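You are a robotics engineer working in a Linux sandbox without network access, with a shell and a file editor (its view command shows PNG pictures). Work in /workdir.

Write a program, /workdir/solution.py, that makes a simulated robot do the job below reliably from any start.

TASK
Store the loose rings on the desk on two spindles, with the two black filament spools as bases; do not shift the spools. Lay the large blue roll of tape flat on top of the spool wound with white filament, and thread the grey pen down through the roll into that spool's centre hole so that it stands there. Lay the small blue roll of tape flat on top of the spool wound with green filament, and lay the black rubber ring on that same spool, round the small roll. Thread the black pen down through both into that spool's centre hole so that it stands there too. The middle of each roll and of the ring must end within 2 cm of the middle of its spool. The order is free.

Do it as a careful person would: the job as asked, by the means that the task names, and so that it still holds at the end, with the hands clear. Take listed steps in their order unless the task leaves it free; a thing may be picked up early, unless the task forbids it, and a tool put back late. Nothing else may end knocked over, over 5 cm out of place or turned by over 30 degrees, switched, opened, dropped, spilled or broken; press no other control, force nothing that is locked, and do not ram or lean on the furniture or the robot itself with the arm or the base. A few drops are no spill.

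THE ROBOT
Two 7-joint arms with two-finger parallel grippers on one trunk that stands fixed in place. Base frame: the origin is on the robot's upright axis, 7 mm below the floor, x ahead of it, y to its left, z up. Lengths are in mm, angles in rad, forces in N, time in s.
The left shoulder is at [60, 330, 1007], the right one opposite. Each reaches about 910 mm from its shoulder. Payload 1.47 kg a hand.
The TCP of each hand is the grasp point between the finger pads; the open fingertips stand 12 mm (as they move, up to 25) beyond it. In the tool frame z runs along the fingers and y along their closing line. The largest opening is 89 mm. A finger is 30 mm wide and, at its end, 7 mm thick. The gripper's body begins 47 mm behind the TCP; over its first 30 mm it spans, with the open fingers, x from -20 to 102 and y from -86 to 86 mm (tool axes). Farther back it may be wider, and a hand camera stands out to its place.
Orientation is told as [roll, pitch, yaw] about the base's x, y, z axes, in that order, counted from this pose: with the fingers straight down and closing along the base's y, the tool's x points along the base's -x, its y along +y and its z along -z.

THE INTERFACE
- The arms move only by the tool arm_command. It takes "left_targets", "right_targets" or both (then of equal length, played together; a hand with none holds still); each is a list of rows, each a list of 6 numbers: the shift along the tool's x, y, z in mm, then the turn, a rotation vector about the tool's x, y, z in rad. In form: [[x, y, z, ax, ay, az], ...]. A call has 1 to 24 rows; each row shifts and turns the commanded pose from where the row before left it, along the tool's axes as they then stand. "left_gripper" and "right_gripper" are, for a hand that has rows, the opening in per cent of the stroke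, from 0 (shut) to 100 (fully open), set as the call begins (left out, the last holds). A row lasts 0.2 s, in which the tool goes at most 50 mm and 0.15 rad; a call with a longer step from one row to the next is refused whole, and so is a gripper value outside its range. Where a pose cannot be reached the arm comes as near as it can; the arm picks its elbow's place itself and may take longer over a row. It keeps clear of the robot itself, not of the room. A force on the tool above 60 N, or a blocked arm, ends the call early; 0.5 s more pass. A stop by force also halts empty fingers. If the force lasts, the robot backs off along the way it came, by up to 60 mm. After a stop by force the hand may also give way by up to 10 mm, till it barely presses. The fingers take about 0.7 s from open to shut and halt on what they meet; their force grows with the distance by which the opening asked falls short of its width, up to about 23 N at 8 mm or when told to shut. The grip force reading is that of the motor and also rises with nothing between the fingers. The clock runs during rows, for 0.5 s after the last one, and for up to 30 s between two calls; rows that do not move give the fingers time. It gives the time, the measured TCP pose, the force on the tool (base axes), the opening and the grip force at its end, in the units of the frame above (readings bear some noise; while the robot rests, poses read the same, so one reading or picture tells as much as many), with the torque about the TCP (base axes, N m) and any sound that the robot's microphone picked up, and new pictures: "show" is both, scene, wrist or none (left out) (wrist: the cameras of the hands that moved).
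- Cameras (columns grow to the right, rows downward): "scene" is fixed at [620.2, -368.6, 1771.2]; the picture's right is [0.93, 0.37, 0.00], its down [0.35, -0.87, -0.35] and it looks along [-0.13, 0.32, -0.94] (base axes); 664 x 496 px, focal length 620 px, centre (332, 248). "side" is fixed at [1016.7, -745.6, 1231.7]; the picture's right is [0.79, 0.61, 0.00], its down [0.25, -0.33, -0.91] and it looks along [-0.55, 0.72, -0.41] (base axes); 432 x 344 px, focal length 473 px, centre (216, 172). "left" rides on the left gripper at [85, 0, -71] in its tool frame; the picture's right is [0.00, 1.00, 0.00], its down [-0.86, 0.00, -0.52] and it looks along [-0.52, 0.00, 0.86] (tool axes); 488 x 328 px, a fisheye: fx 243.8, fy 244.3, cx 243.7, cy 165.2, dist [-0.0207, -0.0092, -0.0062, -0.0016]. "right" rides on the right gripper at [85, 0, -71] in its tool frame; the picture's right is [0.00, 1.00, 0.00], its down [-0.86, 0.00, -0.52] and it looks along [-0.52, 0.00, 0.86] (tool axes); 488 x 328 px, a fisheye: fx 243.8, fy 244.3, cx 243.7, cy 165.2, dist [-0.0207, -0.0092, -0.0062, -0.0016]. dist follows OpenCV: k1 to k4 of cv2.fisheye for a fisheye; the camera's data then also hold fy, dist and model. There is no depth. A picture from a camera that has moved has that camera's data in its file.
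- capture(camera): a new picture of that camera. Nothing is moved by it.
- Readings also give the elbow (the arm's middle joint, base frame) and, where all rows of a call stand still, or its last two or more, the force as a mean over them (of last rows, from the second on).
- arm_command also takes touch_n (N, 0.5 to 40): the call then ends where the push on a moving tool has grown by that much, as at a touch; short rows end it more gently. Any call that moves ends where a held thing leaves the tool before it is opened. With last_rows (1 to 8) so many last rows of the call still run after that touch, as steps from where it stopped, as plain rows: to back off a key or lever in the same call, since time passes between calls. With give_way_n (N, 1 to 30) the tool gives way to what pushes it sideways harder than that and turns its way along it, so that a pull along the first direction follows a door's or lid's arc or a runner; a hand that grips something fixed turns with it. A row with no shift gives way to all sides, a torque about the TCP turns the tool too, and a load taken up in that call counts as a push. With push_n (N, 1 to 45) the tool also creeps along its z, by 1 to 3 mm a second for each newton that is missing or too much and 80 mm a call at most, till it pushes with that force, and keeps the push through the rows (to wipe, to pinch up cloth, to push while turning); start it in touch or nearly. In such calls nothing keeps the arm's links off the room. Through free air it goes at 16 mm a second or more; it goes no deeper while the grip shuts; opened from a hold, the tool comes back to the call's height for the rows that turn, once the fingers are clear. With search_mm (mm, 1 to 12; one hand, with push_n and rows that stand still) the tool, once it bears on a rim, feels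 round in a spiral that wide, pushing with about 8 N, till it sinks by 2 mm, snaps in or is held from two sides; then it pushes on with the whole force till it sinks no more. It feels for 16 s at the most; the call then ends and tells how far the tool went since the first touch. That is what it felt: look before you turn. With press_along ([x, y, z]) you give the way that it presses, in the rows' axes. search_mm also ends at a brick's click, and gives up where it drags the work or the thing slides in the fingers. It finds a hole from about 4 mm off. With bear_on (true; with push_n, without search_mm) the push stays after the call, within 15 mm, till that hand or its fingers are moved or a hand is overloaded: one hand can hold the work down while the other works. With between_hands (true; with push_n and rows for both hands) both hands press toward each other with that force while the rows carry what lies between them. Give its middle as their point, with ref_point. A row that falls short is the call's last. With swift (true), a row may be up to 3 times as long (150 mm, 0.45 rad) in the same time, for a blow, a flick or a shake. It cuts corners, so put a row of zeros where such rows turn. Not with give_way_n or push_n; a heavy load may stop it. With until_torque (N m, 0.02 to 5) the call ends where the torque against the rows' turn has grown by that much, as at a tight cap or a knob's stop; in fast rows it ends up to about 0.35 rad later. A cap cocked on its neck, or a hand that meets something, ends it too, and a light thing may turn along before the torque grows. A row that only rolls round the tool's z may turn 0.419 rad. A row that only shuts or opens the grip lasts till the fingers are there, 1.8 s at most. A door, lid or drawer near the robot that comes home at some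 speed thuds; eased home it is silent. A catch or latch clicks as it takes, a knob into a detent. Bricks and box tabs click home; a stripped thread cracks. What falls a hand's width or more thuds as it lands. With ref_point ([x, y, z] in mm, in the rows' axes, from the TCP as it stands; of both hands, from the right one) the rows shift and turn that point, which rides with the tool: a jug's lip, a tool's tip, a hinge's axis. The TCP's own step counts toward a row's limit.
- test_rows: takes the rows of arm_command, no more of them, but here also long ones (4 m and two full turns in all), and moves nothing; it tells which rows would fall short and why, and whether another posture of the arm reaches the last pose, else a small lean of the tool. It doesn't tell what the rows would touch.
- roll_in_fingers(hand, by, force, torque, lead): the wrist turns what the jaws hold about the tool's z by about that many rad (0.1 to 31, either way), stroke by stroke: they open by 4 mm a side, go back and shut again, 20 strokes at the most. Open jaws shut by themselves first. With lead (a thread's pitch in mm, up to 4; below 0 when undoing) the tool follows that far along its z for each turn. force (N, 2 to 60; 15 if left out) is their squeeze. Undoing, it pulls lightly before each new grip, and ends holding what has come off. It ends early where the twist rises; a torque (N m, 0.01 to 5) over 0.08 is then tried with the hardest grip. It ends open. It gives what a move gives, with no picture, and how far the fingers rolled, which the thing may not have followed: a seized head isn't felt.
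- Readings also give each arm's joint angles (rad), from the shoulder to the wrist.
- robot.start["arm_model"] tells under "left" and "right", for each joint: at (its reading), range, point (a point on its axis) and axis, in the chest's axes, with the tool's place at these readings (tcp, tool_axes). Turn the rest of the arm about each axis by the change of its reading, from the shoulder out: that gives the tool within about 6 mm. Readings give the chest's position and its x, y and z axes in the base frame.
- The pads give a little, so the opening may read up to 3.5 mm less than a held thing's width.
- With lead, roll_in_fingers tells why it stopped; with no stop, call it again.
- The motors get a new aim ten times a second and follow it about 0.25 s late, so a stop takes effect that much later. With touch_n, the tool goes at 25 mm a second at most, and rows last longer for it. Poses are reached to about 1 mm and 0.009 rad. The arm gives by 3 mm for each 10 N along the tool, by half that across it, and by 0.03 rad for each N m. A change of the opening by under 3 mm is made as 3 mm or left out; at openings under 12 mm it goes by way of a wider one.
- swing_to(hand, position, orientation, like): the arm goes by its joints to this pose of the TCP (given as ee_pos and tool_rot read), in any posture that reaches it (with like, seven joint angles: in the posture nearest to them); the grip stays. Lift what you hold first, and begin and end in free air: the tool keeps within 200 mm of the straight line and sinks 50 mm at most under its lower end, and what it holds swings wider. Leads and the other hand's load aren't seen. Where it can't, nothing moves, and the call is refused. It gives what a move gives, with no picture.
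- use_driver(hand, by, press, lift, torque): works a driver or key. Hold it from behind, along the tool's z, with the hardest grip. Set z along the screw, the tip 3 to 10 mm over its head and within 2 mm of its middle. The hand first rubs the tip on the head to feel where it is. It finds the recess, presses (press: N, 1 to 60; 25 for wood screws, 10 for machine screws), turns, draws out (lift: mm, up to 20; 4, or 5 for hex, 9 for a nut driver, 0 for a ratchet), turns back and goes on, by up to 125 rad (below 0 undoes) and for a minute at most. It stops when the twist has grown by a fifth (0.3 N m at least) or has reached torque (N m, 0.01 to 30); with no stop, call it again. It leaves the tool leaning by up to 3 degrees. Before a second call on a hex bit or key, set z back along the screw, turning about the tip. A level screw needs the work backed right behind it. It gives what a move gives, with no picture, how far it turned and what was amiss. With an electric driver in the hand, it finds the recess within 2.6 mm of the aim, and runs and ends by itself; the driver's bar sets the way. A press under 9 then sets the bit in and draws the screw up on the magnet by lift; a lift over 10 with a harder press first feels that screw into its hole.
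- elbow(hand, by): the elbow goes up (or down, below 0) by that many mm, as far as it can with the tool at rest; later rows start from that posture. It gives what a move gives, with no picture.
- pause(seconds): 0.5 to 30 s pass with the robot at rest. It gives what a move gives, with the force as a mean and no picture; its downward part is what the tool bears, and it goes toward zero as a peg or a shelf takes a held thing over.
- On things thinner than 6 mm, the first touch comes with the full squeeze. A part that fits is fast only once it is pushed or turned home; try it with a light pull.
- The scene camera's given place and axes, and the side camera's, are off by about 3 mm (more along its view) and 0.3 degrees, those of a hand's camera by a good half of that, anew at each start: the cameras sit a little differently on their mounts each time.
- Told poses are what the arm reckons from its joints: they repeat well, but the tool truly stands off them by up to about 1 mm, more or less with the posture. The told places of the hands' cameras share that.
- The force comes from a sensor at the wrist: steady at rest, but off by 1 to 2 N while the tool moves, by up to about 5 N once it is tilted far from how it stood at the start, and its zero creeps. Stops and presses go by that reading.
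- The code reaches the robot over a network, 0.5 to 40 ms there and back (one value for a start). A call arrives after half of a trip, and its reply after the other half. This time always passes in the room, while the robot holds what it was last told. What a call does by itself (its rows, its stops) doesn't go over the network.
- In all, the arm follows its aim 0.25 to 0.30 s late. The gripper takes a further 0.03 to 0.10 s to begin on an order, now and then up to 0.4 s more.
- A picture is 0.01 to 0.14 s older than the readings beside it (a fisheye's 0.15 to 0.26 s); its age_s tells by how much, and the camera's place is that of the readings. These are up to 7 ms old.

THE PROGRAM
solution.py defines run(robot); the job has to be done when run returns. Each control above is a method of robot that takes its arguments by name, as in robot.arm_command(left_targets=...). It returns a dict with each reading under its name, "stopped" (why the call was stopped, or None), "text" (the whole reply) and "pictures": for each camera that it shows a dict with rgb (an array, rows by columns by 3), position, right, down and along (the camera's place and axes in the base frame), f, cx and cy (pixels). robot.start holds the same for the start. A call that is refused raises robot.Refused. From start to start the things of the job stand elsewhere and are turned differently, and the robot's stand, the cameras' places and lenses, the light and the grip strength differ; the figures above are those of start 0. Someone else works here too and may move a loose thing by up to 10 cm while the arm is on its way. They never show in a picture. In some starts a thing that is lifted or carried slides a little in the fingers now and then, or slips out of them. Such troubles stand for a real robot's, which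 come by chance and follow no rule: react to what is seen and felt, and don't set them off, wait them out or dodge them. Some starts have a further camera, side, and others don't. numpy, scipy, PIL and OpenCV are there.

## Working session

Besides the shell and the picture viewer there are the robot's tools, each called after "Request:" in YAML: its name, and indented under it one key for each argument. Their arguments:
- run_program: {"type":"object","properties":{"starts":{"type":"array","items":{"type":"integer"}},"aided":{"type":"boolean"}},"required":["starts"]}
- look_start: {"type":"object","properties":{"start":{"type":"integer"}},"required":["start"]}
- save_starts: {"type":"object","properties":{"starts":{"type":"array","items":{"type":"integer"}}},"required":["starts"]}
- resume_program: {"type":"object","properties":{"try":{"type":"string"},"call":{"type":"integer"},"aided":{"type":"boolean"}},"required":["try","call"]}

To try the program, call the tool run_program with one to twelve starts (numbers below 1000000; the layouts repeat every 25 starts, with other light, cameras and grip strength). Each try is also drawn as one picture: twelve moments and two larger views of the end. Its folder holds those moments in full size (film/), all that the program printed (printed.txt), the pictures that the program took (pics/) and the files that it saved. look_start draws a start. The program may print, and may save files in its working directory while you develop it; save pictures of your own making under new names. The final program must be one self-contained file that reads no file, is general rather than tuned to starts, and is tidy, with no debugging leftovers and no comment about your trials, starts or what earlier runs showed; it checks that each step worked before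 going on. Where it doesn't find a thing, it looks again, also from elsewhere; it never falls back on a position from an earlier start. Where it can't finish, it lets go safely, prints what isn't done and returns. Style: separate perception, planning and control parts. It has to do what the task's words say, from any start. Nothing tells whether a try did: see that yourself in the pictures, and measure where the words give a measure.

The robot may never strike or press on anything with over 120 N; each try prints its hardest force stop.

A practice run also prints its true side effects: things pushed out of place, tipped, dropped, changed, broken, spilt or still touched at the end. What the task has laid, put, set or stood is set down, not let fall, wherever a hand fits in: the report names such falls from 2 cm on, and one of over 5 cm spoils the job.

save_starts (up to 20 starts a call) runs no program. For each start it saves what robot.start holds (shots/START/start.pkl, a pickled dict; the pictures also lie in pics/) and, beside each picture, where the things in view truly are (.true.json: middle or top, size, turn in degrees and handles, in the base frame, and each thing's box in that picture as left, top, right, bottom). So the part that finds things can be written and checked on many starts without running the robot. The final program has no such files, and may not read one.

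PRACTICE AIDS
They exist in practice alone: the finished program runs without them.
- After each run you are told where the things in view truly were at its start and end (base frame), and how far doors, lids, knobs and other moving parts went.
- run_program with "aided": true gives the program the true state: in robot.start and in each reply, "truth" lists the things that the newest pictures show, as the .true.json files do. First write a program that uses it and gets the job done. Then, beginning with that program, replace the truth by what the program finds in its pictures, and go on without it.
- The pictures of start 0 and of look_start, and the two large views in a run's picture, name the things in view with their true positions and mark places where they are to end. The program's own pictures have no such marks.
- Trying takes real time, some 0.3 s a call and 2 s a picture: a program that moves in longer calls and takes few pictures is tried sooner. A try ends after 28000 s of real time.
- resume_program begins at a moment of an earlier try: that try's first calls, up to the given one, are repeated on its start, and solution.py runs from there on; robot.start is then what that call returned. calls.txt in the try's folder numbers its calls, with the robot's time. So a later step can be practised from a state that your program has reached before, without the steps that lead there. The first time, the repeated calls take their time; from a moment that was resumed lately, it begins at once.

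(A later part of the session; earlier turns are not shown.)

```bash
cd /workdir && cat src/4_job.py
```

```text
# ======================================================================================
# The job
# ======================================================================================

ROUNDS = 30
TRIES_PER_THING = 9
APPROACHES_PER_TRY = 6
LARGEST_LEAN = np.radians(30.0)
SLANTS = (0.2, 0.4, 0.6, 0.75, 0.9, 1.05)


class Job:
    """Stores one thing after the other; after any setback it lets go and looks at everything anew."""

    def __init__(self, robot):
        self.robot = robot
        self.arms = {hand: Arm(robot, hand) for hand in HANDS}
        scene = View(robot.start["pictures"]["scene"])
        self.world = World(find_desk(scene, USUAL_DESK_HEIGHT))
        self.tracker, self.planner = Tracker(self.world), Planner(self.world, self.arms, scene.eye)
        self.parked, self.lost_at = set(), {}
        self.tries = dict.fromkeys(BASE_OF, 0)
        self.round = 0

    def run(self):
        for self.round in range(ROUNDS):
            try:
                self.let_go()
                self.survey()
                if not self.next_thing():
                    break
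                while name := self.next_thing():
                    self.tries[name] += 1
                    self.store(name)
            except Setback as setback:
                print(f"Setback: {setback}.")
        with suppress(Setback):
            self.let_go()
            self.park(*HANDS)
        for name in self.undone():
            trouble = f"is not on the {BASE_OF[name]}" if name in self.world.things else "was not found"
            print(f"Not done: the {name} {trouble}.")

    def undone(self):
        return [name for name in BASE_OF if not self.world.is_stored(name)]

    def next_thing(self):
        """The next thing to store, else a pen to straighten, else None."""
        due = [name for name in self.undone() if name in self.world.things and self.tries[name] < TRIES_PER_THING]
        due += [thing.name for thing in self.world.others()
                if thing.is_upright_pen and thing.tilt > LARGEST_LEAN and self.tries[thing.name] < TRIES_PER_THING / 2]
        return due[0] if due else None

    # ---------------------------------------------------------------- getting about

    def travel(self, hand, posture):
        arm = self.arms[hand]
        if np.abs(posture - arm.posture).max() > 0.01:
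            for stop in self.planner.route(hand, posture, arm.opening):
                arm.swing(stop)

    def park(self, *hands):
        for hand in hands:
            if hand not in self.parked:
                self.travel(hand, self.planner.parking(hand))
                self.parked.add(hand)

    def reach_out(self, hand, posture):
        """Brings one arm into a posture, with the other one out of the way."""
        self.park(other_hand(hand))
        self.parked.discard(hand)
        self.travel(hand, posture)
        return self.arms[hand]

    # ---------------------------------------------------------------- looking

    def look(self, arm):
        return Sight(arm.picture(), self.world.desk)

    def look_at(self, point, slant, distance, variant=0):
        """A hand camera's sight of a point, at about this slant; other variants look from other sides."""
        hands_out = [hand for hand in HANDS if hand not in self.parked]
        for angle, hands in product(sorted(SLANTS, key=lambda angle: abs(angle - slant)), (hands_out, HANDS)):
            options = self.planner.viewpoints(point, hands, angle, distance)
            if variant < len(options):
                return self.look(self.reach_out(*options[variant]))
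        raise Setback("no hand camera can be brought there")

    def survey(self):
        """Finds out where everything is."""
        self.park(*HANDS)
        view = View(self.robot.capture(camera="scene")["pictures"]["scene"])
        if self.tracker.knows_spools:
            self.survey_again(Sight(view, self.world.desk))
        else:
            self.world.desk, self.world.things = find_desk(view, USUAL_DESK_HEIGHT), {}
            self.survey_afresh(Sight(view, self.world.desk))

    def survey_afresh(self, scene):
        if toy := scene.toy():
            self.world.note(toy)
        unseen = [name for name in (*SPOOLS, *BASE_OF) if not self.tracker.locate(scene, name)]
        if not all(self.look_for(name) for name in unseen if name in SPOOLS):
            raise Setback("the spools were not both found")
        self.tracker.identify_spools([self.look_at(self.world.things[name].top, 0.8, 260.0, self.round % 4)
                                      for name in SPOOLS])
        for name in BASE_OF:
            if name in unseen:
                self.look_for(name)

    def survey_again(self, scene):
        """What has been handled may lie anyhow, so the scene picture does not suffice for it."""
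        seen = [name for spool in SPOOLS for name in self.inspect(spool)]
        in_scene = {name: self.tracker.locate(scene, name) for name in (*SPOOLS, *BASE_OF) if name not in seen}
        for name, found in in_scene.items():
            if self.tries.get(name) or not found:
                found |= self.look_for(name)
            if not found and name in SPOOLS:
                raise Setback(f"the {name} was not found")
            if not found:
                self.world.forget(name)

    def inspect(self, spool):
        """Looks closely at a spool and what should be on it. Returns the names of those that are there."""
        world, tracker = self.world, self.tracker
        names = [thing.name for thing in world.stack(spool)[1:]]
        sights = [self.look_at(world.things[spool].top, 0.6, 310.0, side) for side in range(3 if names else 1)]
        names = [name for name in names if not tracker.finds_hanging(sights, name)]
        seen = [spool] * any(tracker.confirm_stack(sight, spool).quality > LIKELY for sight in sights)
        for name in names:
            is_measured = name in PENS and world.is_stored(name) and tracker.measure_lean(sights, name)
            if is_measured or any(tracker.confirm(sight, name) for sight in sights):
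                seen.append(name)
            else:
                self.lose(world.things[name])
        return seen

    def lose(self, thing):
        self.lost_at[thing.name] = thing.foot
        self.world.forget(thing.name)

    def look_for(self, name):
        """Looks from three sides at the likely places of a thing, then all over. Tells whether it was found."""
        desk = self.world.desk
        places = [thing.centre for thing in self.world.others() if thing.name == name]
        places += [self.lost_at[name]] if name in self.lost_at else []
        for place in (*places, *desk.quarters()):
            with suppress(Setback):
                sights = [self.look_at(desk.below(place) + UP * 30.0, slant, 310.0, self.round % 3 + side)
                          for side, slant in enumerate((0.4, 0.6, 0.4))]
                if self.tracker.pinpoint(sights, name, place):
                    return True
        return False

    # ---------------------------------------------------------------- handling

    def store(self, name):
        """Takes a thing to its spool, or makes a move that prepares for it."""
        for approach in range(APPROACHES_PER_TRY):
            grasp, goal = self.planner.next_move(name)
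            try:
                if self.pick_up(grasp, goal):
                    self.carry(self.arms[grasp.hand], goal)
                    self.put_down(self.arms[grasp.hand], goal)
                    return
            except Setback as setback:
                if not isinstance(setback, Slip) or self.tries[name] > 2:
                    self.planner.failed.append(grasp)
                raise
            if approach > 2:
                self.planner.failed.append(grasp)
        raise Setback(f"the {name} could not be gripped")

    def pick_up(self, grasp, goal):
        """Comes down on a thing, looking at it at every stop, and grips it. Tells whether it is held."""
        name = grasp.thing.name
        arm = self.reach_out(grasp.hand, grasp.posture)
        arm.set_opening(grasp.opening)
        sight = self.look(arm)
        if not self.tracker.locate(sight, name):
            raise Setback(f"the {name} is no longer where it was")
        self.tracker.confirm_neighbours(sight, name)
        grasp = self.planner.adjusted(grasp, goal)
        if not grasp:
            return False
        above, look = way_out(grasp.pose)
        arm.glide(above)
        if self.lies_ready(arm, grasp) and self.descend(arm, grasp) and self.lies_ready(arm, grasp):
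            arm.set_opening(GRIPS[name].during)
            if arm.is_gripping and abs(arm.opening - GRIPS[name].width) < 6.0:
                arm.held, arm.trail = grasp.held, [arm.aim]
                self.world.forget(name)
                return True
            arm.set_opening(grasp.opening)
        arm.glide(above, look)
        return False

    def lies_ready(self, arm, grasp):
        name = grasp.thing.name
        return (self.tracker.confirm(self.look(arm), name, 3.0)
                and level_distance(self.world.things[name].centre, grasp.thing.centre) < 7.0)

    def descend(self, arm, grasp):
        """Lowers the open fingers to a grasp, feeling for the desk where they come close to it."""
        desk = self.world.desk
        tip = lowest_fingertip(grasp.pose, grasp.opening)
        probing = tip[2] < desk.height + 4.0 and desk.inset(tip) > 8.0
        touched = (arm.feel(shifted(grasp.pose, UP * 5.0), 5.0, 4.0)
                   or arm.feel(shifted(grasp.pose, -UP * 9.0 * probing), 1.0, 2.0))
        rise = arm.pose[2, 3] - grasp.pose[2, 3] + (tip[2] - desk.height if probing else 1.5) if touched else 0.0
        if rise > 6.0:
            return False
        if probing:
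            self.world.set_desk_height(desk.height + rise)
        if touched or probing:
            arm.glide(shifted(grasp.pose, UP * rise))
        return True

    def carry(self, arm, goal):
        """Takes what an arm holds to just over its goal, once it is seen to sit well in the fingers."""
        way = self.plan_carry(arm, goal)
        first_legs = 2 if goal.is_upright_pen else 1
        arm.carry(way[:first_legs])
        arm.carry(self.plan_carry(arm, goal) if self.seat_has_changed(arm) else way[first_legs:])

    def plan_carry(self, arm, goal):
        way = self.planner.carry(arm.hand, arm.posture, arm.held, goal)
        if not way:
            raise Setback(f"there is no way to carry the {goal.name}")
        return way

    def seat_has_changed(self, arm):
        """Notes how a held thing sits. Sliding and swinging look alike in a pen, so it feels for the desk too."""
        sight, pose, aim = self.look(arm), arm.pose, arm.aim
        if self.tracker.seat(sight, arm.held, pose) is arm.held:
            return False
        height = arm.held.moved(pose).foot[2] - self.world.desk.height
        if arm.held.moved(pose).is_upright_pen and height < 25.0:
            if arm.feel(shifted(aim, -UP * (height + 4.0)), 1.0, 1.5):
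                slide = arm.held.moved(arm.pose).foot[2] - self.world.desk.height
                arm.held = replace(arm.held, centre=arm.held.centre - slide * arm.held.axis)
            arm.glide(aim)
        arm.held = self.tracker.seat(sight, arm.held, pose)
        return True

    def put_down(self, arm, goal):
        """Sets a held thing down at its goal and checks that it stays there."""
        name = goal.name
        if spool := self.world.base_under(goal):
            sight = self.look(arm)
            stack = self.tracker.confirm_stack(sight, spool, [arm.held.moved(arm.pose)])
            if stack.in_view > 0.5 and stack.quality < FAINT:
                raise Setback(f"the {spool} is no longer where it was")
            if name not in PENS:
                arm.held = self.tracker.seat(sight, arm.held, arm.pose)
            goal = self.world.goal(name)
        if not any(self.lower(arm, entry, final, goal) for entry, final in descents(arm.held, goal, arm.aim[:3, :3])):
            raise Setback(f"the {name} did not go down to its place")
        self.world.note(replace(goal, centre=arm.held.moved(arm.pose).centre * LEVEL + goal.centre * UP))
        self.release(arm)
        sight = self.look(arm)
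        for thing in self.world.stack(spool)[:0:-1] if spool and name == RING else [goal]:
            if self.tracker.finds_hanging([sight], thing.name) or not self.tracker.confirm(sight, thing.name):
                raise Setback(f"the {thing.name} is not seen where it was set down")

    def lower(self, arm, entry, final, goal):
        """Lowers a held thing until it bears. Tells whether that was at its goal; if not, it is raised again."""
        hover = shifted(entry, UP * self.planner.hover_height(goal))
        arm.glide(hover)
        if not arm.feel(shifted(entry, UP * 5.0), 3.0, 3.0):
            if entry is not final:
                arm.glide(shifted(final, UP * 4.0), stride=3.0)
            arm.feel(shifted(final, -UP * 8.0), 1.0, 2.5)
        if arm.pose[2, 3] - final[2, 3] < (22.0 if goal.is_upright_pen else 9.0):
            return True
        arm.glide(hover)
        return False

    def release(self, arm):
        """Opens the fingers, at first only a little so that the thing can settle, and draws the hand back."""
        grip, arm.held = GRIPS[arm.held.name], None
        arm.set_opening(grip.width + 4.3)
        arm.rest(1.5)
        arm.set_opening(grip.after)
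        way = way_out(arm.aim)
        while way and arm.kinematics.follow(arm.posture, way) is None:
            way = way[:-1]
        if way:
            arm.glide(*way)

    def let_go(self):
        """Frees the hands. What is still held goes back; what fell over its goal is looked for there first."""
        for arm in self.arms.values():
            if arm.held and arm.is_gripping:
                with suppress(Setback):
                    arm.glide(*arm.trail[:0:-1], shifted(arm.trail[0], UP * 25.0))
                    arm.feel(arm.trail[0], 1.0, 5.0)
            if arm.held:
                thing, goal = arm.held.moved(arm.pose), self.world.goal(arm.held.name)
                if level_distance(thing.foot, goal.foot) < 10.0:
                    self.world.note(goal)
                else:
                    self.lose(thing)
                self.release(arm)


def run(robot):
    Job(robot).run()
```

Request:
run_program:
  starts: [175,176,177,178,179,180,181,182,183,184,185,186]

```text
start 175: the program ran to its end; ended at 267 s after 182 calls; force stops 0; side effects: none; picture: runs/049_start175/film.png
truly, at the start (base frame, mm): masking tape middle [593.0, 108.0, 759.0], turned -46.0 degrees; filament spool middle [566.0, -79.0, 767.0], turned 43.0 degrees; pen middle [386.0, -115.0, 751.0], turned -10.0 degrees; insulating tape middle [475.0, 51.0, 756.0], turned 142.0 degrees; filament spool middle [660.0, -221.0, 767.0], turned 41.0 degrees; ball stand middle [812.0, -123.0, 757.0], turned -49.0 degrees; pen middle [513.0, -321.0, 751.0], turned 169.0 degrees; keyboard esc key middle [691.0, -406.0, 762.0], slid to -0.0 (shut 0.0, open 3.0); keyboard letter z key middle [715.0, -403.0, 762.0], slid to -0.0 (shut 0.0, open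 3.0); keyboard letter a key middle [726.0, -385.0, 762.0], slid to -0.0 (shut 0.0, open 3.0); keyboard letter x key middle [727.0, -418.0, 762.0], slid to -0.0 (shut 0.0, open 3.0); keyboard letter q key middle [737.0, -368.0, 762.0], slid to -0.0 (shut 0.0, open 3.0); keyboard letter s key middle [738.0, -400.0, 762.0], slid to -0.0 (shut 0.0, open 3.0); keyboard one key middle [748.0, -350.0, 762.0], slid to -0.0 (shut 0.0, open 3.0); keyboard letter c key middle [739.0, -434.0, 762.0], slid to -0.0 (shut 0.0, open 3.0); keyboard letter w key middle [749.0, -383.0, 762.0], slid to -0.0 (shut 0.0, open 3.0)
truly, at the end (base frame, mm): masking tape middle [567.0, -78.0, 799.0], turned -62.0 degrees; filament spool middle [566.0, -79.0, 767.0], turned 43.0 degrees; pen middle [566.0, -80.0, 817.0], turned 130.0 degrees; insulating tape middle [659.0, -220.0, 796.0], turned 109.0 degrees; filament spool middle [660.0, -221.0, 767.0], turned 40.0 degrees; ball stand middle [653.0, -226.0, 797.0], turned -69.0 degrees; pen middle [658.0, -220.0, 817.0], turned 96.0 degrees; flannel shirt middle [409.0, 576.0, 1446.0], turned -49.0 degrees
truly, parts that move: keyboard esc key slides from 0 (shut) to 3 (open) mm: -0 at the start, -0 to -0 on the way, -0 at the end; keyboard letter z key slides from 0 (shut) to 3 (open) mm: -0 at the start, -0 to -0 on the way, -0 at the end; keyboard letter a key slides from 0 (shut) to 3 (open) mm: -0 at the start, -0 to -0 on the way, -0 at the end; keyboard letter x key slides from 0 (shut) to 3 (open) mm: -0 at the start, -0 to -0 on the way, -0 at the end; keyboard letter q key slides from 0 (shut) to 3 (open) mm: -0 at the start, -0 to -0 on the way, -0 at the end; keyboard letter s key slides from 0 (shut) to 3 (open) mm: -0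 at the start, -0 to -0 on the way, -0 at the end; keyboard one key slides from 0 (shut) to 3 (open) mm: -0 at the start, -0 to -0 on the way, -0 at the end; keyboard letter c key slides from 0 (shut) to 3 (open) mm: -0 at the start, -0 to -0 on the way, -0 at the end

start 176: the program ran to its end; ended at 425 s after 271 calls; force stops 0; side effects: none; picture: runs/049_start176/film.png
truly, at the start (base frame, mm): masking tape middle [299.0, 668.0, 756.0], turned 85.0 degrees; filament spool middle [489.0, 411.0, 764.0], turned -168.0 degrees; pen middle [352.0, 308.0, 748.0], turned 118.0 degrees; insulating tape middle [306.0, 540.0, 753.0], turned -99.0 degrees; filament spool middle [649.0, 394.0, 764.0], turned 1.0 degrees; ball stand middle [646.0, 604.0, 754.0], turned 1.0 degrees; pen middle [566.0, 291.0, 748.0], turned -171.0 degrees; rubber stress toy middle [510.0, 662.0, 770.0], turned 1.0 degrees
truly, at the end (base frame, mm): masking tape middle [492.0, 408.0, 796.0], turned 38.0 degrees; filament spool middle [489.0, 411.0, 764.0], turned -168.0 degrees; pen middle [491.0, 410.0, 814.0], turned -140.0 degrees; insulating tape middle [649.0, 394.0, 793.0], turned -134.0 degrees; filament spool middle [649.0, 394.0, 764.0], turned 1.0 degrees; ball stand middle [648.0, 402.0, 794.0], turned -19.0 degrees; pen middle [650.0, 394.0, 814.0], turned -84.0 degrees; flannel shirt middle [-147.0, 752.0, 1443.0], turned 0.0 degrees
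truly, parts that move: keyboard one key slides from 0 (shut) to 3 (open) mm: -0 at the start, -0 to -0 on the way, -0 at the end; keyboard letter q key slides from 0 (shut) to 3 (open) mm: -0 at the start, -0 to -0 on the way, -0 at the end; keyboard letter a key slides from 0 (shut) to 3 (open) mm: -0 at the start, -0 to -0 on the way, -0 at the end; keyboard esc key slides from 0 (shut) to 3 (open) mm: -0 at the start, -0 to -0 on the way, -0 at the end; keyboard two key slides from 0 (shut) to 3 (open) mm: -0 at the start, -0 to -0 on the way, -0 at the end; keyboard letter z key slides from 0 (shut) to 3 (open) mm: -0 at the start, -0 to -0 on the way, -0 at the end; keyboard letter w key slides from 0 (shut) to 3 (open) mm: -0 at the start, -0 to -0 on the way, -0 at the end; keyboard letter s key slides from 0 (shut) to 3 (open) mm: -0 at the start, -0 to -0 on the way, -0 at the end
Setback: the grey pen slipped.

start 177: the program ran to its end; ended at 318 s after 208 calls; force stops 0; side effects: none; picture: runs/049_start177/film.png
truly, at the start (base frame, mm): masking tape middle [653.0, 148.0, 758.0], turned -94.0 degrees; filament spool middle [621.0, -76.0, 765.0], turned 48.0 degrees; pen middle [443.0, -73.0, 750.0], turned 54.0 degrees; insulating tape middle [574.0, 43.0, 755.0], turned -134.0 degrees; filament spool middle [668.0, -276.0, 765.0], turned 104.0 degrees; ball stand middle [832.0, -142.0, 755.0], turned -152.0 degrees; pen middle [536.0, -409.0, 750.0], turned -87.0 degrees; keyboard esc key middle [666.0, -445.0, 760.0], slid to -0.0 (shut 0.0, open 3.0); keyboard letter z key middle [690.0, -443.0, 760.0], slid to -0.0 (shut 0.0, open 3.0); keyboard letter a key middle [701.0, -425.0, 760.0], slid to -0.0 (shut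 0.0, open 3.0); keyboard letter q key middle [714.0, -409.0, 760.0], slid to -0.0 (shut 0.0, open 3.0); keyboard letter x key middle [701.0, -459.0, 760.0], slid to -0.0 (shut 0.0, open 3.0); keyboard letter s key middle [713.0, -441.0, 760.0], slid to -0.0 (shut 0.0, open 3.0); keyboard one key middle [725.0, -392.0, 760.0], slid to -0.0 (shut 0.0, open 3.0); keyboard letter w key middle [725.0, -425.0, 760.0], slid to -0.0 (shut 0.0, open 3.0); keyboard letter c key middle [712.0, -475.0, 760.0], slid to -0.0 (shut 0.0, open 3.0)
truly, at the end (base frame, mm): masking tape middle [621.0, -74.0, 798.0], turned -114.0 degrees; filament spool middle [621.0, -76.0, 765.0], turned 48.0 degrees; pen middle [619.0, -77.0, 815.0], turned -160.0 degrees; insulating tape middle [667.0, -276.0, 795.0], turned -164.0 degrees; filament spool middle [668.0, -276.0, 765.0], turned 104.0 degrees; ball stand middle [675.0, -278.0, 795.0], turned 61.0 degrees; pen middle [667.0, -276.0, 815.0], turned -170.0 degrees; flannel shirt middle [437.0, 551.0, 1445.0], turned -52.0 degrees
truly, parts that move: keyboard esc key slides from 0 (shut) to 3 (open) mm: -0 at the start, -0 to -0 on the way, -0 at the end; keyboard letter z key slides from 0 (shut) to 3 (open) mm: -0 at the start, -0 to -0 on the way, -0 at the end; keyboard letter a key slides from 0 (shut) to 3 (open) mm: -0 at the start, -0 to -0 on the way, -0 at the end; keyboard letter q key slides from 0 (shut) to 3 (open) mm: -0 at the start, -0 to -0 on the way, -0 at the end; keyboard letter x key slides from 0 (shut) to 3 (open) mm: -0 at the start, -0 to -0 on the way, -0 at the end; keyboard letter s key slides from 0 (shut) to 3 (open) mm: -0 at the start, -0 to -0 on the way, -0 at the end; keyboard one key slides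 from 0 (shut) to 3 (open) mm: -0 at the start, -0 to -0 on the way, -0 at the end; keyboard letter w key slides from 0 (shut) to 3 (open) mm: -0 at the start, -0 to -0 on the way, -0 at the end
Setback: the rubber ring is not seen where it was set down.

start 178: the program ran to its end; ended at 271 s after 182 calls; force stops 0; side effects: none; picture: runs/049_start178/film.png
truly, at the start (base frame, mm): masking tape middle [614.0, 327.0, 750.0], turned 141.0 degrees; filament spool middle [586.0, 24.0, 757.0], turned -41.0 degrees; pen middle [375.0, -11.0, 742.0], turned -122.0 degrees; insulating tape middle [499.0, 177.0, 747.0], turned 15.0 degrees; filament spool middle [588.0, -201.0, 757.0], turned 45.0 degrees; ball stand middle [806.0, 18.0, 747.0], turned -41.0 degrees; pen middle [368.0, 56.0, 742.0], turned 42.0 degrees; rubber stress toy middle [743.0, 152.0, 763.0], turned -41.0 degrees; keyboard esc key middle [724.0, -279.0, 752.0], slid to -0.0 (shut 0.0, open 3.0); keyboard letter z key middle [748.0, -273.0, 752.0], slid to -0.0 (shut 0.0, open 3.0); keyboard letter a key middle [755.0, -253.0, 752.0], slid to -0.0 (shut 0.0, open 3.0); keyboard letter q key middle [765.0, -235.0, 752.0], slid to -0.0 (shut 0.0, open 3.0); keyboard one key middle [773.0, -216.0, 752.0], slid to -0.0 (shut 0.0, open 3.0); keyboard letter x key middle [762.0, -286.0, 752.0], slid to -0.0 (shut 0.0, open 3.0); keyboard letter s key middle [769.0, -267.0, 752.0], slid to -0.0 (shut 0.0, open 3.0); keyboard letter w key middle [779.0, -249.0, 752.0], slid to -0.0 (shut 0.0, open 3.0)
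truly, at the end (base frame, mm): masking tape middle [584.0, 22.0, 790.0], turned 113.0 degrees; filament spool middle [586.0, 24.0, 757.0], turned -41.0 degrees; pen middle [586.0, 23.0, 807.0], turned 130.0 degrees; insulating tape middle [586.0, -201.0, 787.0], turned -20.0 degrees; filament spool middle [588.0, -201.0, 757.0], turned 45.0 degrees; ball stand middle [582.0, -195.0, 787.0], turned -121.0 degrees; pen middle [587.0, -199.0, 807.0], turned -90.0 degrees; flannel shirt middle [312.0, 656.0, 1437.0], turned -41.0 degrees
truly, parts that move: keyboard esc key slides from 0 (shut) to 3 (open) mm: -0 at the start, -0 to -0 on the way, -0 at the end; keyboard letter z key slides from 0 (shut) to 3 (open) mm: -0 at the start, -0 to -0 on the way, -0 at the end; keyboard letter a key slides from 0 (shut) to 3 (open) mm: -0 at the start, -0 to -0 on the way, -0 at the end; keyboard letter q key slides from 0 (shut) to 3 (open) mm: -0 at the start, -0 to -0 on the way, -0 at the end; keyboard one key slides from 0 (shut) to 3 (open) mm: -0 at the start, -0 to -0 on the way, -0 at the end; keyboard letter x key slides from 0 (shut) to 3 (open) mm: -0 at the start, -0 to -0 on the way, -0 at the end; keyboard letter s key slides from 0 (shut) to 3 (open) mm: -0 at the start, -0 to -0 on the way, -0 at the end; keyboard letter w key slides from 0 (shut) to 3 (open) mm: -0 at the start, -0 to -0 on the way, -0 at the end

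start 179: the program ran to its end; ended at 461 s after 284 calls; force stops 0; side effects: none; picture: runs/049_start179/film.png
truly, at the start (base frame, mm): masking tape middle [626.0, 230.0, 750.0], turned -39.0 degrees; filament spool middle [595.0, -17.0, 758.0], turned -128.0 degrees; pen middle [466.0, 13.0, 742.0], turned 72.0 degrees; insulating tape middle [564.0, 125.0, 747.0], turned 47.0 degrees; filament spool middle [674.0, -135.0, 758.0], turned 140.0 degrees; ball stand middle [822.0, 38.0, 748.0], turned -43.0 degrees; pen middle [583.0, -192.0, 742.0], turned -27.0 degrees; rubber stress toy middle [746.0, 147.0, 764.0], turned -39.0 degrees
truly, at the end (base frame, mm): masking tape middle [596.0, -16.0, 790.0], turned -55.0 degrees; filament spool middle [595.0, -17.0, 758.0], turned -128.0 degrees; pen middle [597.0, -18.0, 808.0], turned 10.0 degrees; insulating tape middle [674.0, -133.0, 787.0], turned 23.0 degrees; filament spool middle [674.0, -135.0, 758.0], turned 140.0 degrees; ball stand middle [667.0, -134.0, 788.0], turned -75.0 degrees; pen middle [676.0, -133.0, 808.0], turned 150.0 degrees; flannel shirt middle [296.0, 634.0, 1437.0], turned -39.0 degrees
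truly, parts that move: keyboard one key slides from 0 (shut) to 3 (open) mm: -0 at the start, -0 to -0 on the way, -0 at the end; keyboard esc key slides from 0 (shut) to 3 (open) mm: -0 at the start, -0 to -0 on the way, -0 at the end; keyboard letter q key slides from 0 (shut) to 3 (open) mm: -0 at the start, -0 to -0 on the way, -0 at the end; keyboard letter a key slides from 0 (shut) to 3 (open) mm: -0 at the start, -0 to -0 on the way, -0 at the end; keyboard letter z key slides from 0 (shut) to 3 (open) mm: -0 at the start, -0 to -0 on the way, -0 at the end; keyboard two key slides from 0 (shut) to 3 (open) mm: -0 at the start, -0 to -0 on the way, -0 at the end; keyboard letter w key slides from 0 (shut) to 3 (open) mm: -0 at the start, -0 to -0 on the way, -0 at the end; keyboard letter s key slides from 0 (shut) to 3 (open) mm: -0 at the start, -0 to -0 on the way, -0 at the end
Setback: the grey pen slipped.
Setback: the grey pen slipped.

start 180: the program ran to its end; ended at 271 s after 184 calls; force stops 0; side effects: none; picture: runs/049_start180/film.png
truly, at the start (base frame, mm): masking tape middle [588.0, 158.0, 753.0], turned -114.0 degrees; filament spool middle [586.0, -67.0, 761.0], turned -46.0 degrees; pen middle [383.0, -64.0, 745.0], turned 170.0 degrees; insulating tape middle [459.0, 64.0, 750.0], turned 142.0 degrees; filament spool middle [581.0, -334.0, 761.0], turned -27.0 degrees; ball stand middle [786.0, -87.0, 751.0], turned 42.0 degrees; pen middle [514.0, -161.0, 745.0], turned 107.0 degrees; keyboard esc key middle [697.0, -380.0, 756.0], slid to -0.0 (shut 0.0, open 3.0)
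truly, at the end (base frame, mm): masking tape middle [584.0, -66.0, 793.0], turned -136.0 degrees; filament spool middle [586.0, -67.0, 761.0], turned -46.0 degrees; pen middle [586.0, -68.0, 811.0], turned -80.0 degrees; insulating tape middle [581.0, -335.0, 790.0], turned 92.0 degrees; filament spool middle [581.0, -334.0, 761.0], turned -27.0 degrees; ball stand middle [575.0, -326.0, 791.0], turned -88.0 degrees; pen middle [581.0, -332.0, 811.0], turned -180.0 degrees; flannel shirt middle [368.0, 587.0, 1440.0], turned -46.0 degrees
truly, parts that move: keyboard esc key slides from 0 (shut) to 3 (open) mm: -0 at the start, -0 to -0 on the way, -0 at the end; keyboard one key slides from 0 (shut) to 3 (open) mm: -0 at the start, -0 to -0 on the way, -0 at the end; keyboard letter q key slides from 0 (shut) to 3 (open) mm: -0 at the start, -0 to -0 on the way, -0 at the end; keyboard letter a key slides from 0 (shut) to 3 (open) mm: -0 at the start, -0 to -0 on the way, -0 at the end; keyboard two key slides from 0 (shut) to 3 (open) mm: -0 at the start, -0 to -0 on the way, -0 at the end; keyboard letter z key slides from 0 (shut) to 3 (open) mm: -0 at the start, -0 to -0 on the way, -0 at the end; keyboard letter w key slides from 0 (shut) to 3 (open) mm: -0 at the start, -0 to -0 on the way, -0 at the end; keyboard letter x key slides from 0 (shut) to 3 (open) mm: -0 at the start, -0 to -0 on the way, -0 at the end

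start 181: the program ran to its end; ended at 362 s after 235 calls; force stops 0; side effects: none; picture: runs/049_start181/film.png
truly, at the start (base frame, mm): masking tape middle [664.0, 289.0, 746.0], turned -168.0 degrees; filament spool middle [616.0, 72.0, 753.0], turned 54.0 degrees; pen middle [327.0, 4.0, 738.0], turned -70.0 degrees; insulating tape middle [498.0, 147.0, 743.0], turned 21.0 degrees; filament spool middle [668.0, -126.0, 753.0], turned -102.0 degrees; ball stand middle [816.0, 61.0, 743.0], turned -39.0 degrees; pen middle [471.0, -22.0, 738.0], turned 32.0 degrees; rubber stress toy middle [750.0, 193.0, 759.0], turned -39.0 degrees
truly, at the end (base frame, mm): masking tape middle [615.0, 72.0, 786.0], turned 171.0 degrees; filament spool middle [616.0, 72.0, 753.0], turned 54.0 degrees; pen middle [616.0, 69.0, 803.0], turned 65.0 degrees; insulating tape middle [667.0, -126.0, 783.0], turned -14.0 degrees; filament spool middle [668.0, -126.0, 753.0], turned -102.0 degrees; ball stand middle [661.0, -123.0, 783.0], turned -100.0 degrees; pen middle [666.0, -129.0, 803.0], turned 155.0 degrees; flannel shirt middle [305.0, 685.0, 1433.0], turned -40.0 degrees
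truly, parts that move: keyboard one key slides from 0 (shut) to 3 (open) mm: -0 at the start, -0 to -0 on the way, -0 at the end; keyboard letter q key slides from 0 (shut) to 3 (open) mm: -0 at the start, -0 to -0 on the way, -0 at the end; keyboard letter a key slides from 0 (shut) to 3 (open) mm: -0 at the start, -0 to -0 on the way, -0 at the end; keyboard two key slides from 0 (shut) to 3 (open) mm: -0 at the start, -0 to -0 on the way, -0 at the end; keyboard esc key slides from 0 (shut) to 3 (open) mm: -0 at the start, -0 to -0 on the way, -0 at the end; keyboard letter w key slides from 0 (shut) to 3 (open) mm: -0 at the start, -0 to -0 on the way, -0 at the end; keyboard letter z key slides from 0 (shut) to 3 (open) mm: -0 at the start, -0 to -0 on the way, -0 at the end; keyboard letter s key slides from 0 (shut) to 3 (open) mm: -0 at the start, -0 to -0 on the way, -0 at the end
Setback: the grey pen slipped.

start 182: the program ran to its end; ended at 301 s after 201 calls; force stops 0; side effects: none; picture: runs/049_start182/film.png
truly, at the start (base frame, mm): masking tape middle [691.0, 175.0, 756.0], turned -46.0 degrees; filament spool middle [567.0, -61.0, 764.0], turned 55.0 degrees; pen middle [436.0, 30.0, 748.0], turned -133.0 degrees; insulating tape middle [527.0, 158.0, 753.0], turned 155.0 degrees; filament spool middle [620.0, -245.0, 764.0], turned -76.0 degrees; ball stand middle [806.0, -70.0, 754.0], turned -49.0 degrees; pen middle [423.0, -212.0, 748.0], turned 128.0 degrees; flannel shirt middle [408.0, 631.0, 1443.0], turned -49.0 degrees
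truly, at the end (base frame, mm): masking tape middle [565.0, -62.0, 796.0], turned -65.0 degrees; filament spool middle [567.0, -61.0, 764.0], turned 55.0 degrees; pen middle [565.0, -62.0, 814.0], turned -160.0 degrees; insulating tape middle [619.0, -245.0, 793.0], turned 126.0 degrees; filament spool middle [620.0, -245.0, 764.0], turned -76.0 degrees; ball stand middle [616.0, -238.0, 794.0], turned 169.0 degrees; pen middle [619.0, -243.0, 814.0], turned 120.0 degrees; flannel shirt middle [408.0, 631.0, 1443.0], turned -49.0 degrees
truly, parts that move: keyboard one key slides from 0 (shut) to 3 (open) mm: -0 at the start, -0 to -0 on the way, -0 at the end; keyboard letter q key slides from 0 (shut) to 3 (open) mm: -0 at the start, -0 to -0 on the way, -0 at the end; keyboard esc key slides from 0 (shut) to 3 (open) mm: -0 at the start, -0 to -0 on the way, -0 at the end; keyboard letter a key slides from 0 (shut) to 3 (open) mm: -0 at the start, -0 to -0 on the way, -0 at the end; keyboard letter z key slides from 0 (shut) to 3 (open) mm: -0 at the start, -0 to -0 on the way, -0 at the end; keyboard two key slides from 0 (shut) to 3 (open) mm: -0 at the start, -0 to -0 on the way, -0 at the end; keyboard letter w key slides from 0 (shut) to 3 (open) mm: -0 at the start, -0 to -0 on the way, -0 at the end; keyboard letter s key slides from 0 (shut) to 3 (open) mm: -0 at the start, -0 to -0 on the way, -0 at the end

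start 183: the program ran to its end; ended at 403 s after 270 calls; force stops 0; side effects: none; picture: runs/049_start183/film.png
truly, at the start (base frame, mm): masking tape middle [686.0, 72.0, 760.0], turned -129.0 degrees; filament spool middle [595.0, -47.0, 768.0], turned 128.0 degrees; pen middle [307.0, -92.0, 752.0], turned 66.0 degrees; insulating tape middle [422.0, -37.0, 757.0], turned 30.0 degrees; filament spool middle [592.0, -338.0, 768.0], turned 159.0 degrees; ball stand middle [811.0, -152.0, 758.0], turned 11.0 degrees; pen middle [412.0, -160.0, 752.0], turned -160.0 degrees; flannel shirt middle [420.0, 556.0, 1447.0], turned -51.0 degrees; keyboard esc key middle [660.0, -437.0, 763.0], slid to -0.0 (shut 0.0, open 3.0); checked shirt middle [245.0, 787.0, 1427.0], turned -51.0 degrees; keyboard letter z key middle [684.0, -435.0, 763.0], slid to -0.0 (shut 0.0, open 3.0); keyboard letter a key middle [695.0, -418.0, 763.0], slid to -0.0 (shut 0.0, open 3.0); keyboard letter q key middle [708.0, -402.0, 763.0], slid to -0.0 (shut 0.0, open 3.0); keyboard one key middle [719.0, -384.0, 763.0], slid to -0.0 (shut 0.0, open 3.0); keyboard letter x key middle [695.0, -451.0, 763.0], slid to -0.0 (shut 0.0, open 3.0); keyboard letter s key middle [707.0, -434.0, 763.0], slid to -0.0 (shut 0.0, open 3.0)
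truly, at the end (base frame, mm): masking tape middle [593.0, -47.0, 800.0], turned -144.0 degrees; filament spool middle [595.0, -47.0, 768.0], turned 128.0 degrees; pen middle [596.0, -45.0, 818.0], turned -160.0 degrees; insulating tape middle [592.0, -337.0, 797.0], turned -5.0 degrees; filament spool middle [592.0, -338.0, 768.0], turned 159.0 degrees; ball stand middle [585.0, -337.0, 798.0], turned -35.0 degrees; pen middle [591.0, -336.0, 818.0], turned -14.0 degrees; flannel shirt middle [420.0, 556.0, 1447.0], turned -51.0 degrees
truly, parts that move: keyboard esc key slides from 0 (shut) to 3 (open) mm: -0 at the start, -0 to -0 on the way, -0 at the end; keyboard letter z key slides from 0 (shut) to 3 (open) mm: -0 at the start, -0 to -0 on the way, -0 at the end; keyboard letter a key slides from 0 (shut) to 3 (open) mm: -0 at the start, -0 to -0 on the way, -0 at the end; keyboard letter q key slides from 0 (shut) to 3 (open) mm: -0 at the start, -0 to -0 on the way, -0 at the end; keyboard one key slides from 0 (shut) to 3 (open) mm: -0 at the start, -0 to -0 on the way, -0 at the end; keyboard letter x key slides from 0 (shut) to 3 (open) mm: -0 at the start, -0 to -0 on the way, -0 at the end; keyboard letter s key slides from 0 (shut) to 3 (open) mm: -0 at the start, -0 to -0 on the way, -0 at the end; keyboard letter w key slides from 0 (shut) to 3 (open) mm: -0 at the start, -0 to -0 on the way, -0 at the end
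Setback: the rubber ring did not go down to its place.

start 184: the program ran to its end; ended at 273 s after 184 calls; force stops 0; side effects: none; picture: runs/049_start184/film.png
truly, at the start (base frame, mm): masking tape middle [613.0, 158.0, 754.0], turned 165.0 degrees; filament spool middle [602.0, -47.0, 761.0], turned -43.0 degrees; pen middle [375.0, -57.0, 746.0], turned 32.0 degrees; insulating tape middle [504.0, 59.0, 751.0], turned -109.0 degrees; filament spool middle [686.0, -182.0, 761.0], turned -108.0 degrees; ball stand middle [821.0, -62.0, 751.0], turned -43.0 degrees; pen middle [460.0, -124.0, 746.0], turned 84.0 degrees; rubber stress toy middle [765.0, 74.0, 767.0], turned -43.0 degrees
truly, at the end (base frame, mm): masking tape middle [601.0, -45.0, 794.0], turned 143.0 degrees; filament spool middle [602.0, -47.0, 761.0], turned -43.0 degrees; pen middle [602.0, -48.0, 811.0], turned -80.0 degrees; insulating tape middle [686.0, -181.0, 791.0], turned -134.0 degrees; filament spool middle [686.0, -182.0, 761.0], turned -108.0 degrees; ball stand middle [679.0, -187.0, 791.0], turned 38.0 degrees; pen middle [687.0, -182.0, 811.0], turned 20.0 degrees; flannel shirt middle [356.0, 596.0, 1441.0], turned -44.0 degrees
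truly, parts that move: keyboard one key slides from 0 (shut) to 3 (open) mm: -0 at the start, -0 to -0 on the way, -0 at the end; keyboard letter q key slides from 0 (shut) to 3 (open) mm: -0 at the start, -0 to -0 on the way, -0 at the end; keyboard letter a key slides from 0 (shut) to 3 (open) mm: -0 at the start, -0 to -0 on the way, -0 at the end; keyboard esc key slides from 0 (shut) to 3 (open) mm: -0 at the start, -0 to -0 on the way, -0 at the end; keyboard two key slides from 0 (shut) to 3 (open) mm: -0 at the start, -0 to -0 on the way, -0 at the end; keyboard letter z key slides from 0 (shut) to 3 (open) mm: -0 at the start, -0 to -0 on the way, -0 at the end; keyboard letter w key slides from 0 (shut) to 3 (open) mm: -0 at the start, -0 to -0 on the way, -0 at the end; keyboard letter s key slides from 0 (shut) to 3 (open) mm: -0 at the start, -0 to -0 on the way, -0 at the end

start 185: the program ran to its end; ended at 342 s after 232 calls; force stops 0; side effects: none; picture: runs/049_start185/film.png
truly, at the start (base frame, mm): masking tape middle [694.0, 261.0, 759.0], turned 127.0 degrees; filament spool middle [635.0, 73.0, 767.0], turned -121.0 degrees; pen middle [443.0, 37.0, 751.0], turned -146.0 degrees; insulating tape middle [529.0, 182.0, 756.0], turned -166.0 degrees; filament spool middle [718.0, -102.0, 767.0], turned -119.0 degrees; ball stand middle [827.0, 30.0, 757.0], turned -39.0 degrees; pen middle [547.0, -104.0, 751.0], turned 30.0 degrees; flannel shirt middle [313.0, 652.0, 1446.0], turned -39.0 degrees; keyboard esc key middle [755.0, -269.0, 762.0], slid to -0.0 (shut 0.0, open 3.0); keyboard letter z key middle [778.0, -262.0, 762.0], slid to -0.0 (shut 0.0, open 3.0); keyboard letter a key middle [785.0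, -243.0, 762.0], slid to -0.0 (shut 0.0, open 3.0); keyboard letter q key middle [794.0, -224.0, 762.0], slid to -0.0 (shut 0.0, open 3.0); keyboard letter x key middle [792.0, -275.0, 762.0], slid to -0.0 (shut 0.0, open 3.0); keyboard one key middle [801.0, -205.0, 762.0], slid to -0.0 (shut 0.0, open 3.0)
truly, at the end (base frame, mm): masking tape middle [632.0, 73.0, 799.0], turned 112.0 degrees; filament spool middle [635.0, 73.0, 767.0], turned -121.0 degrees; pen middle [633.0, 70.0, 817.0], turned -140.0 degrees; insulating tape middle [718.0, -102.0, 796.0], turned 163.0 degrees; filament spool middle [718.0, -102.0, 767.0], turned -119.0 degrees; ball stand middle [709.0, -103.0, 797.0], turned -60.0 degrees; pen middle [718.0, -104.0, 817.0], turned 179.0 degrees; flannel shirt middle [313.0, 652.0, 1446.0], turned -39.0 degrees
truly, parts that move: keyboard esc key slides from 0 (shut) to 3 (open) mm: -0 at the start, -0 to -0 on the way, -0 at the end; keyboard letter z key slides from 0 (shut) to 3 (open) mm: -0 at the start, -0 to -0 on the way, -0 at the end; keyboard letter a key slides from 0 (shut) to 3 (open) mm: -0 at the start, -0 to -0 on the way, -0 at the end; keyboard letter q key slides from 0 (shut) to 3 (open) mm: -0 at the start, -0 to -0 on the way, -0 at the end; keyboard letter x key slides from 0 (shut) to 3 (open) mm: -0 at the start, -0 to -0 on the way, -0 at the end; keyboard one key slides from 0 (shut) to 3 (open) mm: -0 at the start, -0 to -0 on the way, -0 at the end; keyboard two key slides from 0 (shut) to 3 (open) mm: -0 at the start, -0 to -0 on the way, -0 at the end; keyboard letter w key slides from 0 (shut) to 3 (open) mm: -0 at the start, -0 to -0 on the way, -0 at the end
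Setback: the small roll slipped.

start 186: the program ran to its end; ended at 289 s after 191 calls; force stops 0; side effects: none; picture: runs/049_start186/film.png
truly, at the start (base frame, mm): masking tape middle [668.0, 236.0, 746.0], turned 33.0 degrees; filament spool middle [602.0, 17.0, 754.0], turned -147.0 degrees; pen middle [402.0, 18.0, 738.0], turned 90.0 degrees; insulating tape middle [486.0, 167.0, 743.0], turned -84.0 degrees; filament spool middle [674.0, -148.0, 754.0], turned 152.0 degrees; ball stand middle [839.0, -36.0, 744.0], turned -41.0 degrees; pen middle [461.0, -179.0, 738.0], turned 106.0 degrees; keyboard esc key middle [701.0, -330.0, 749.0], slid to -0.0 (shut 0.0, open 3.0); keyboard letter a key middle [734.0, -306.0, 749.0], slid to -0.0 (shut 0.0, open 3.0); keyboard letter z key middle [725.0, -325.0, 749.0], slid to -0.0 (shut 0.0, open 3.0); keyboard letter q key middle [744.0, -288.0, 749.0], slid to -0.0 (shut 0.0, open 3.0); keyboard one key middle [753.0, -269.0, 749.0], slid to -0.0 (shut 0.0, open 3.0); keyboard letter s key middle [747.0, -320.0, 749.0], slid to -0.0 (shut 0.0, open 3.0); keyboard letter x key middle [738.0, -339.0, 749.0], slid to -0.0 (shut 0.0, open 3.0); keyboard letter w key middle [757.0, -302.0, 749.0], slid to -0.0 (shut 0.0, open 3.0); rubber stress toy middle [741.0, 99.0, 760.0], turned -44.0 degrees
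truly, at the end (base frame, mm): masking tape middle [600.0, 18.0, 786.0], turned 7.0 degrees; filament spool middle [602.0, 17.0, 754.0], turned -147.0 degrees; pen middle [602.0, 15.0, 804.0], turned -21.0 degrees; insulating tape middle [674.0, -147.0, 783.0], turned -120.0 degrees; filament spool middle [674.0, -148.0, 754.0], turned 152.0 degrees; ball stand middle [667.0, -145.0, 784.0], turned -19.0 degrees; pen middle [673.0, -147.0, 804.0], turned 80.0 degrees; flannel shirt middle [335.0, 624.0, 1433.0], turned -44.0 degrees
truly, parts that move: keyboard esc key slides from 0 (shut) to 3 (open) mm: -0 at the start, -0 to -0 on the way, -0 at the end; keyboard letter a key slides from 0 (shut) to 3 (open) mm: -0 at the start, -0 to -0 on the way, -0 at the end; keyboard letter z key slides from 0 (shut) to 3 (open) mm: -0 at the start, -0 to -0 on the way, -0 at the end; keyboard letter q key slides from 0 (shut) to 3 (open) mm: -0 at the start, -0 to -0 on the way, -0 at the end; keyboard one key slides from 0 (shut) to 3 (open) mm: -0 at the start, -0 to -0 on the way, -0 at the end; keyboard letter s key slides from 0 (shut) to 3 (open) mm: -0 at the start, -0 to -0 on the way, -0 at the end; keyboard letter x key slides from 0 (shut) to 3 (open) mm: -0 at the start, -0 to -0 on the way, -0 at the end; keyboard letter w key slides from 0 (shut) to 3 (open) mm: -0 at the start, -0 to -0 on the way, -0 at the end
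```

View /workdir/runs/049_start177/film.png

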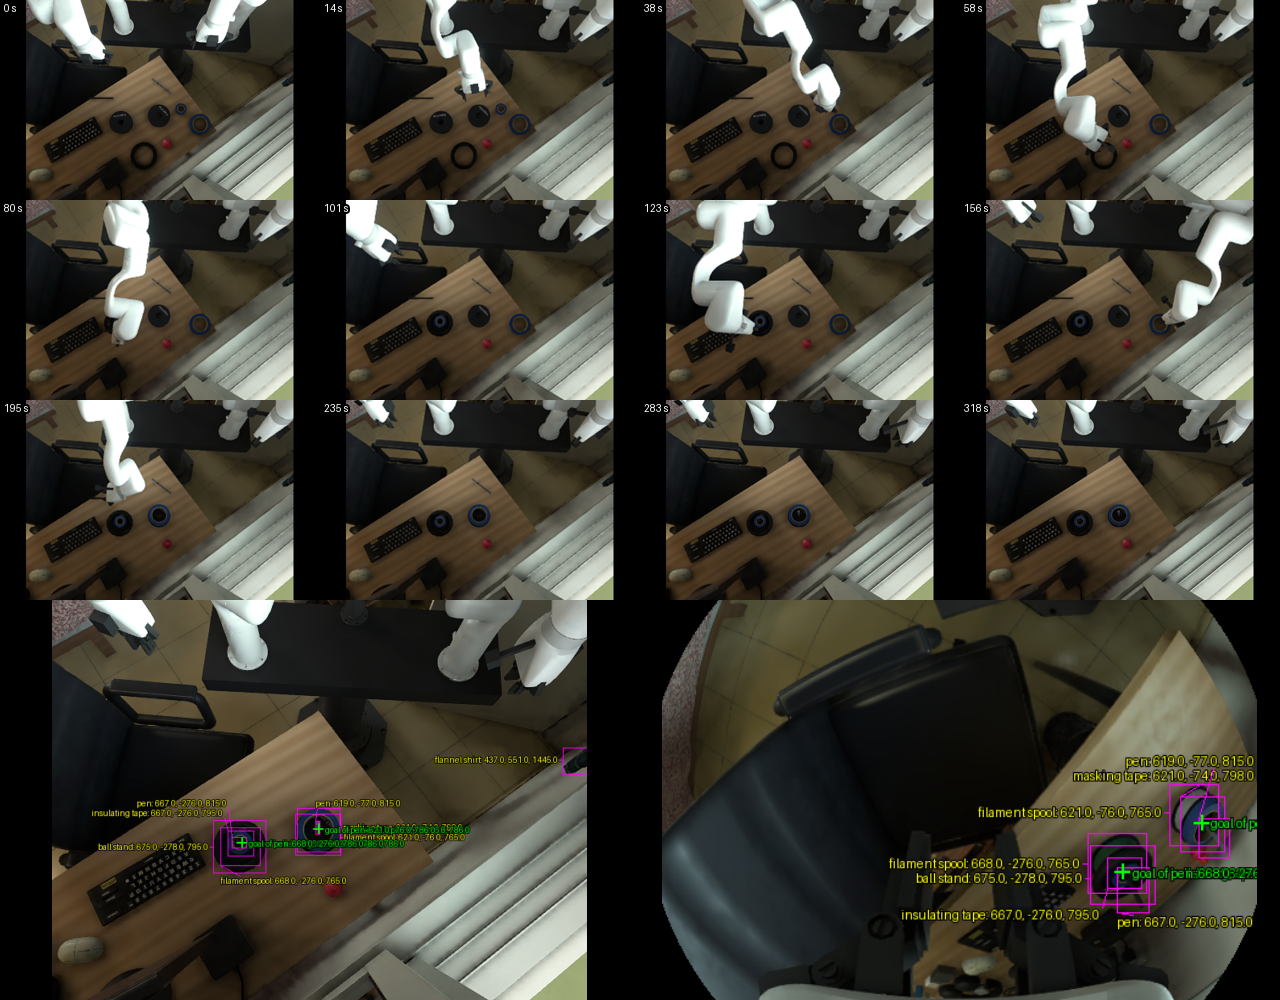

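```bash
cd /workdir && ls runs/049_start179 runs/049_start179/film; for s in 175 176 177 178 179 180 181 182 183 184 185 186; do echo "== $s: $(cat runs/049_start$s/printed.txt | tr '\n' ' ')"; done; python -c "
from PIL import Image
import glob
for f in sorted(glob.glob('runs/049_start179/film/*'))[-4:]+['runs/049_start179/film.png']:
    try: print(f, Image.open(f).size)
    except Exception as e: print(f,e)
"
```

```text
runs/049_start179:
calls.txt
film
film.png
pics
printed.txt
solution.py

runs/049_start179/film:
00_0s.png
01_19s.png
02_51s.png
03_73s.png
04_97s.png
05_121s.png
06_159s.png
07_199s.png
08_236s.png
09_309s.png
10_392s.png
11_461s.png
== 175: 
== 176: Setback: the grey pen slipped. 
== 177: Setback: the rubber ring is not seen where it was set down. 
== 178: 
== 179: Setback: the grey pen slipped. Setback: the grey pen slipped. 
== 180: 
== 181: Setback: the grey pen slipped. 
== 182: 
== 183: Setback: the rubber ring did not go down to its place. 
== 184: 
== 185: Setback: the small roll slipped. 
== 186: 
runs/049_start179/film/08_236s.png (640, 400)
runs/049_start179/film/09_309s.png (640, 400)
runs/049_start179/film/10_392s.png (640, 400)
runs/049_start179/film/11_461s.png (640, 400)
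runs/049_start179/film.png (1280, 1000)
```

```bash
cd /workdir && cat > /tmp/last.py <<'E'
import glob,sys,numpy as np,cv2
run=sys.argv[1]
ims=[]
for d in sorted(glob.glob(f'runs/{run}_start*')):
    fs=sorted(f for f in glob.glob(d+'/pics/*.png') if 'left' in f or 'right' in f)
    if not fs: continue
    im=cv2.imread(fs[-1]).astype(float)/255
    im=(im**0.6*255).astype(np.uint8)
    im=im[0:328,60:428].copy()
    cv2.putText(im,d.split('_')[-1]+' '+fs[-1].split('/')[-1],(4,14),0,0.45,(0,255,255),1)
    ims.append(im)
while len(ims)%4: ims.append(np.zeros_like(ims[0]))
cv2.imwrite('/tmp/m.png',np.vstack([np.hstack(ims[i:i+4]) for i in range(0,len(ims),4)]))
E
python /tmp/last.py 049; ls runs/049_start179/pics | tail -4; ls runs/049_start179/pics | wc -l
```

```text
322_left.json
322_left.png
325_left.json
325_left.png
140
```

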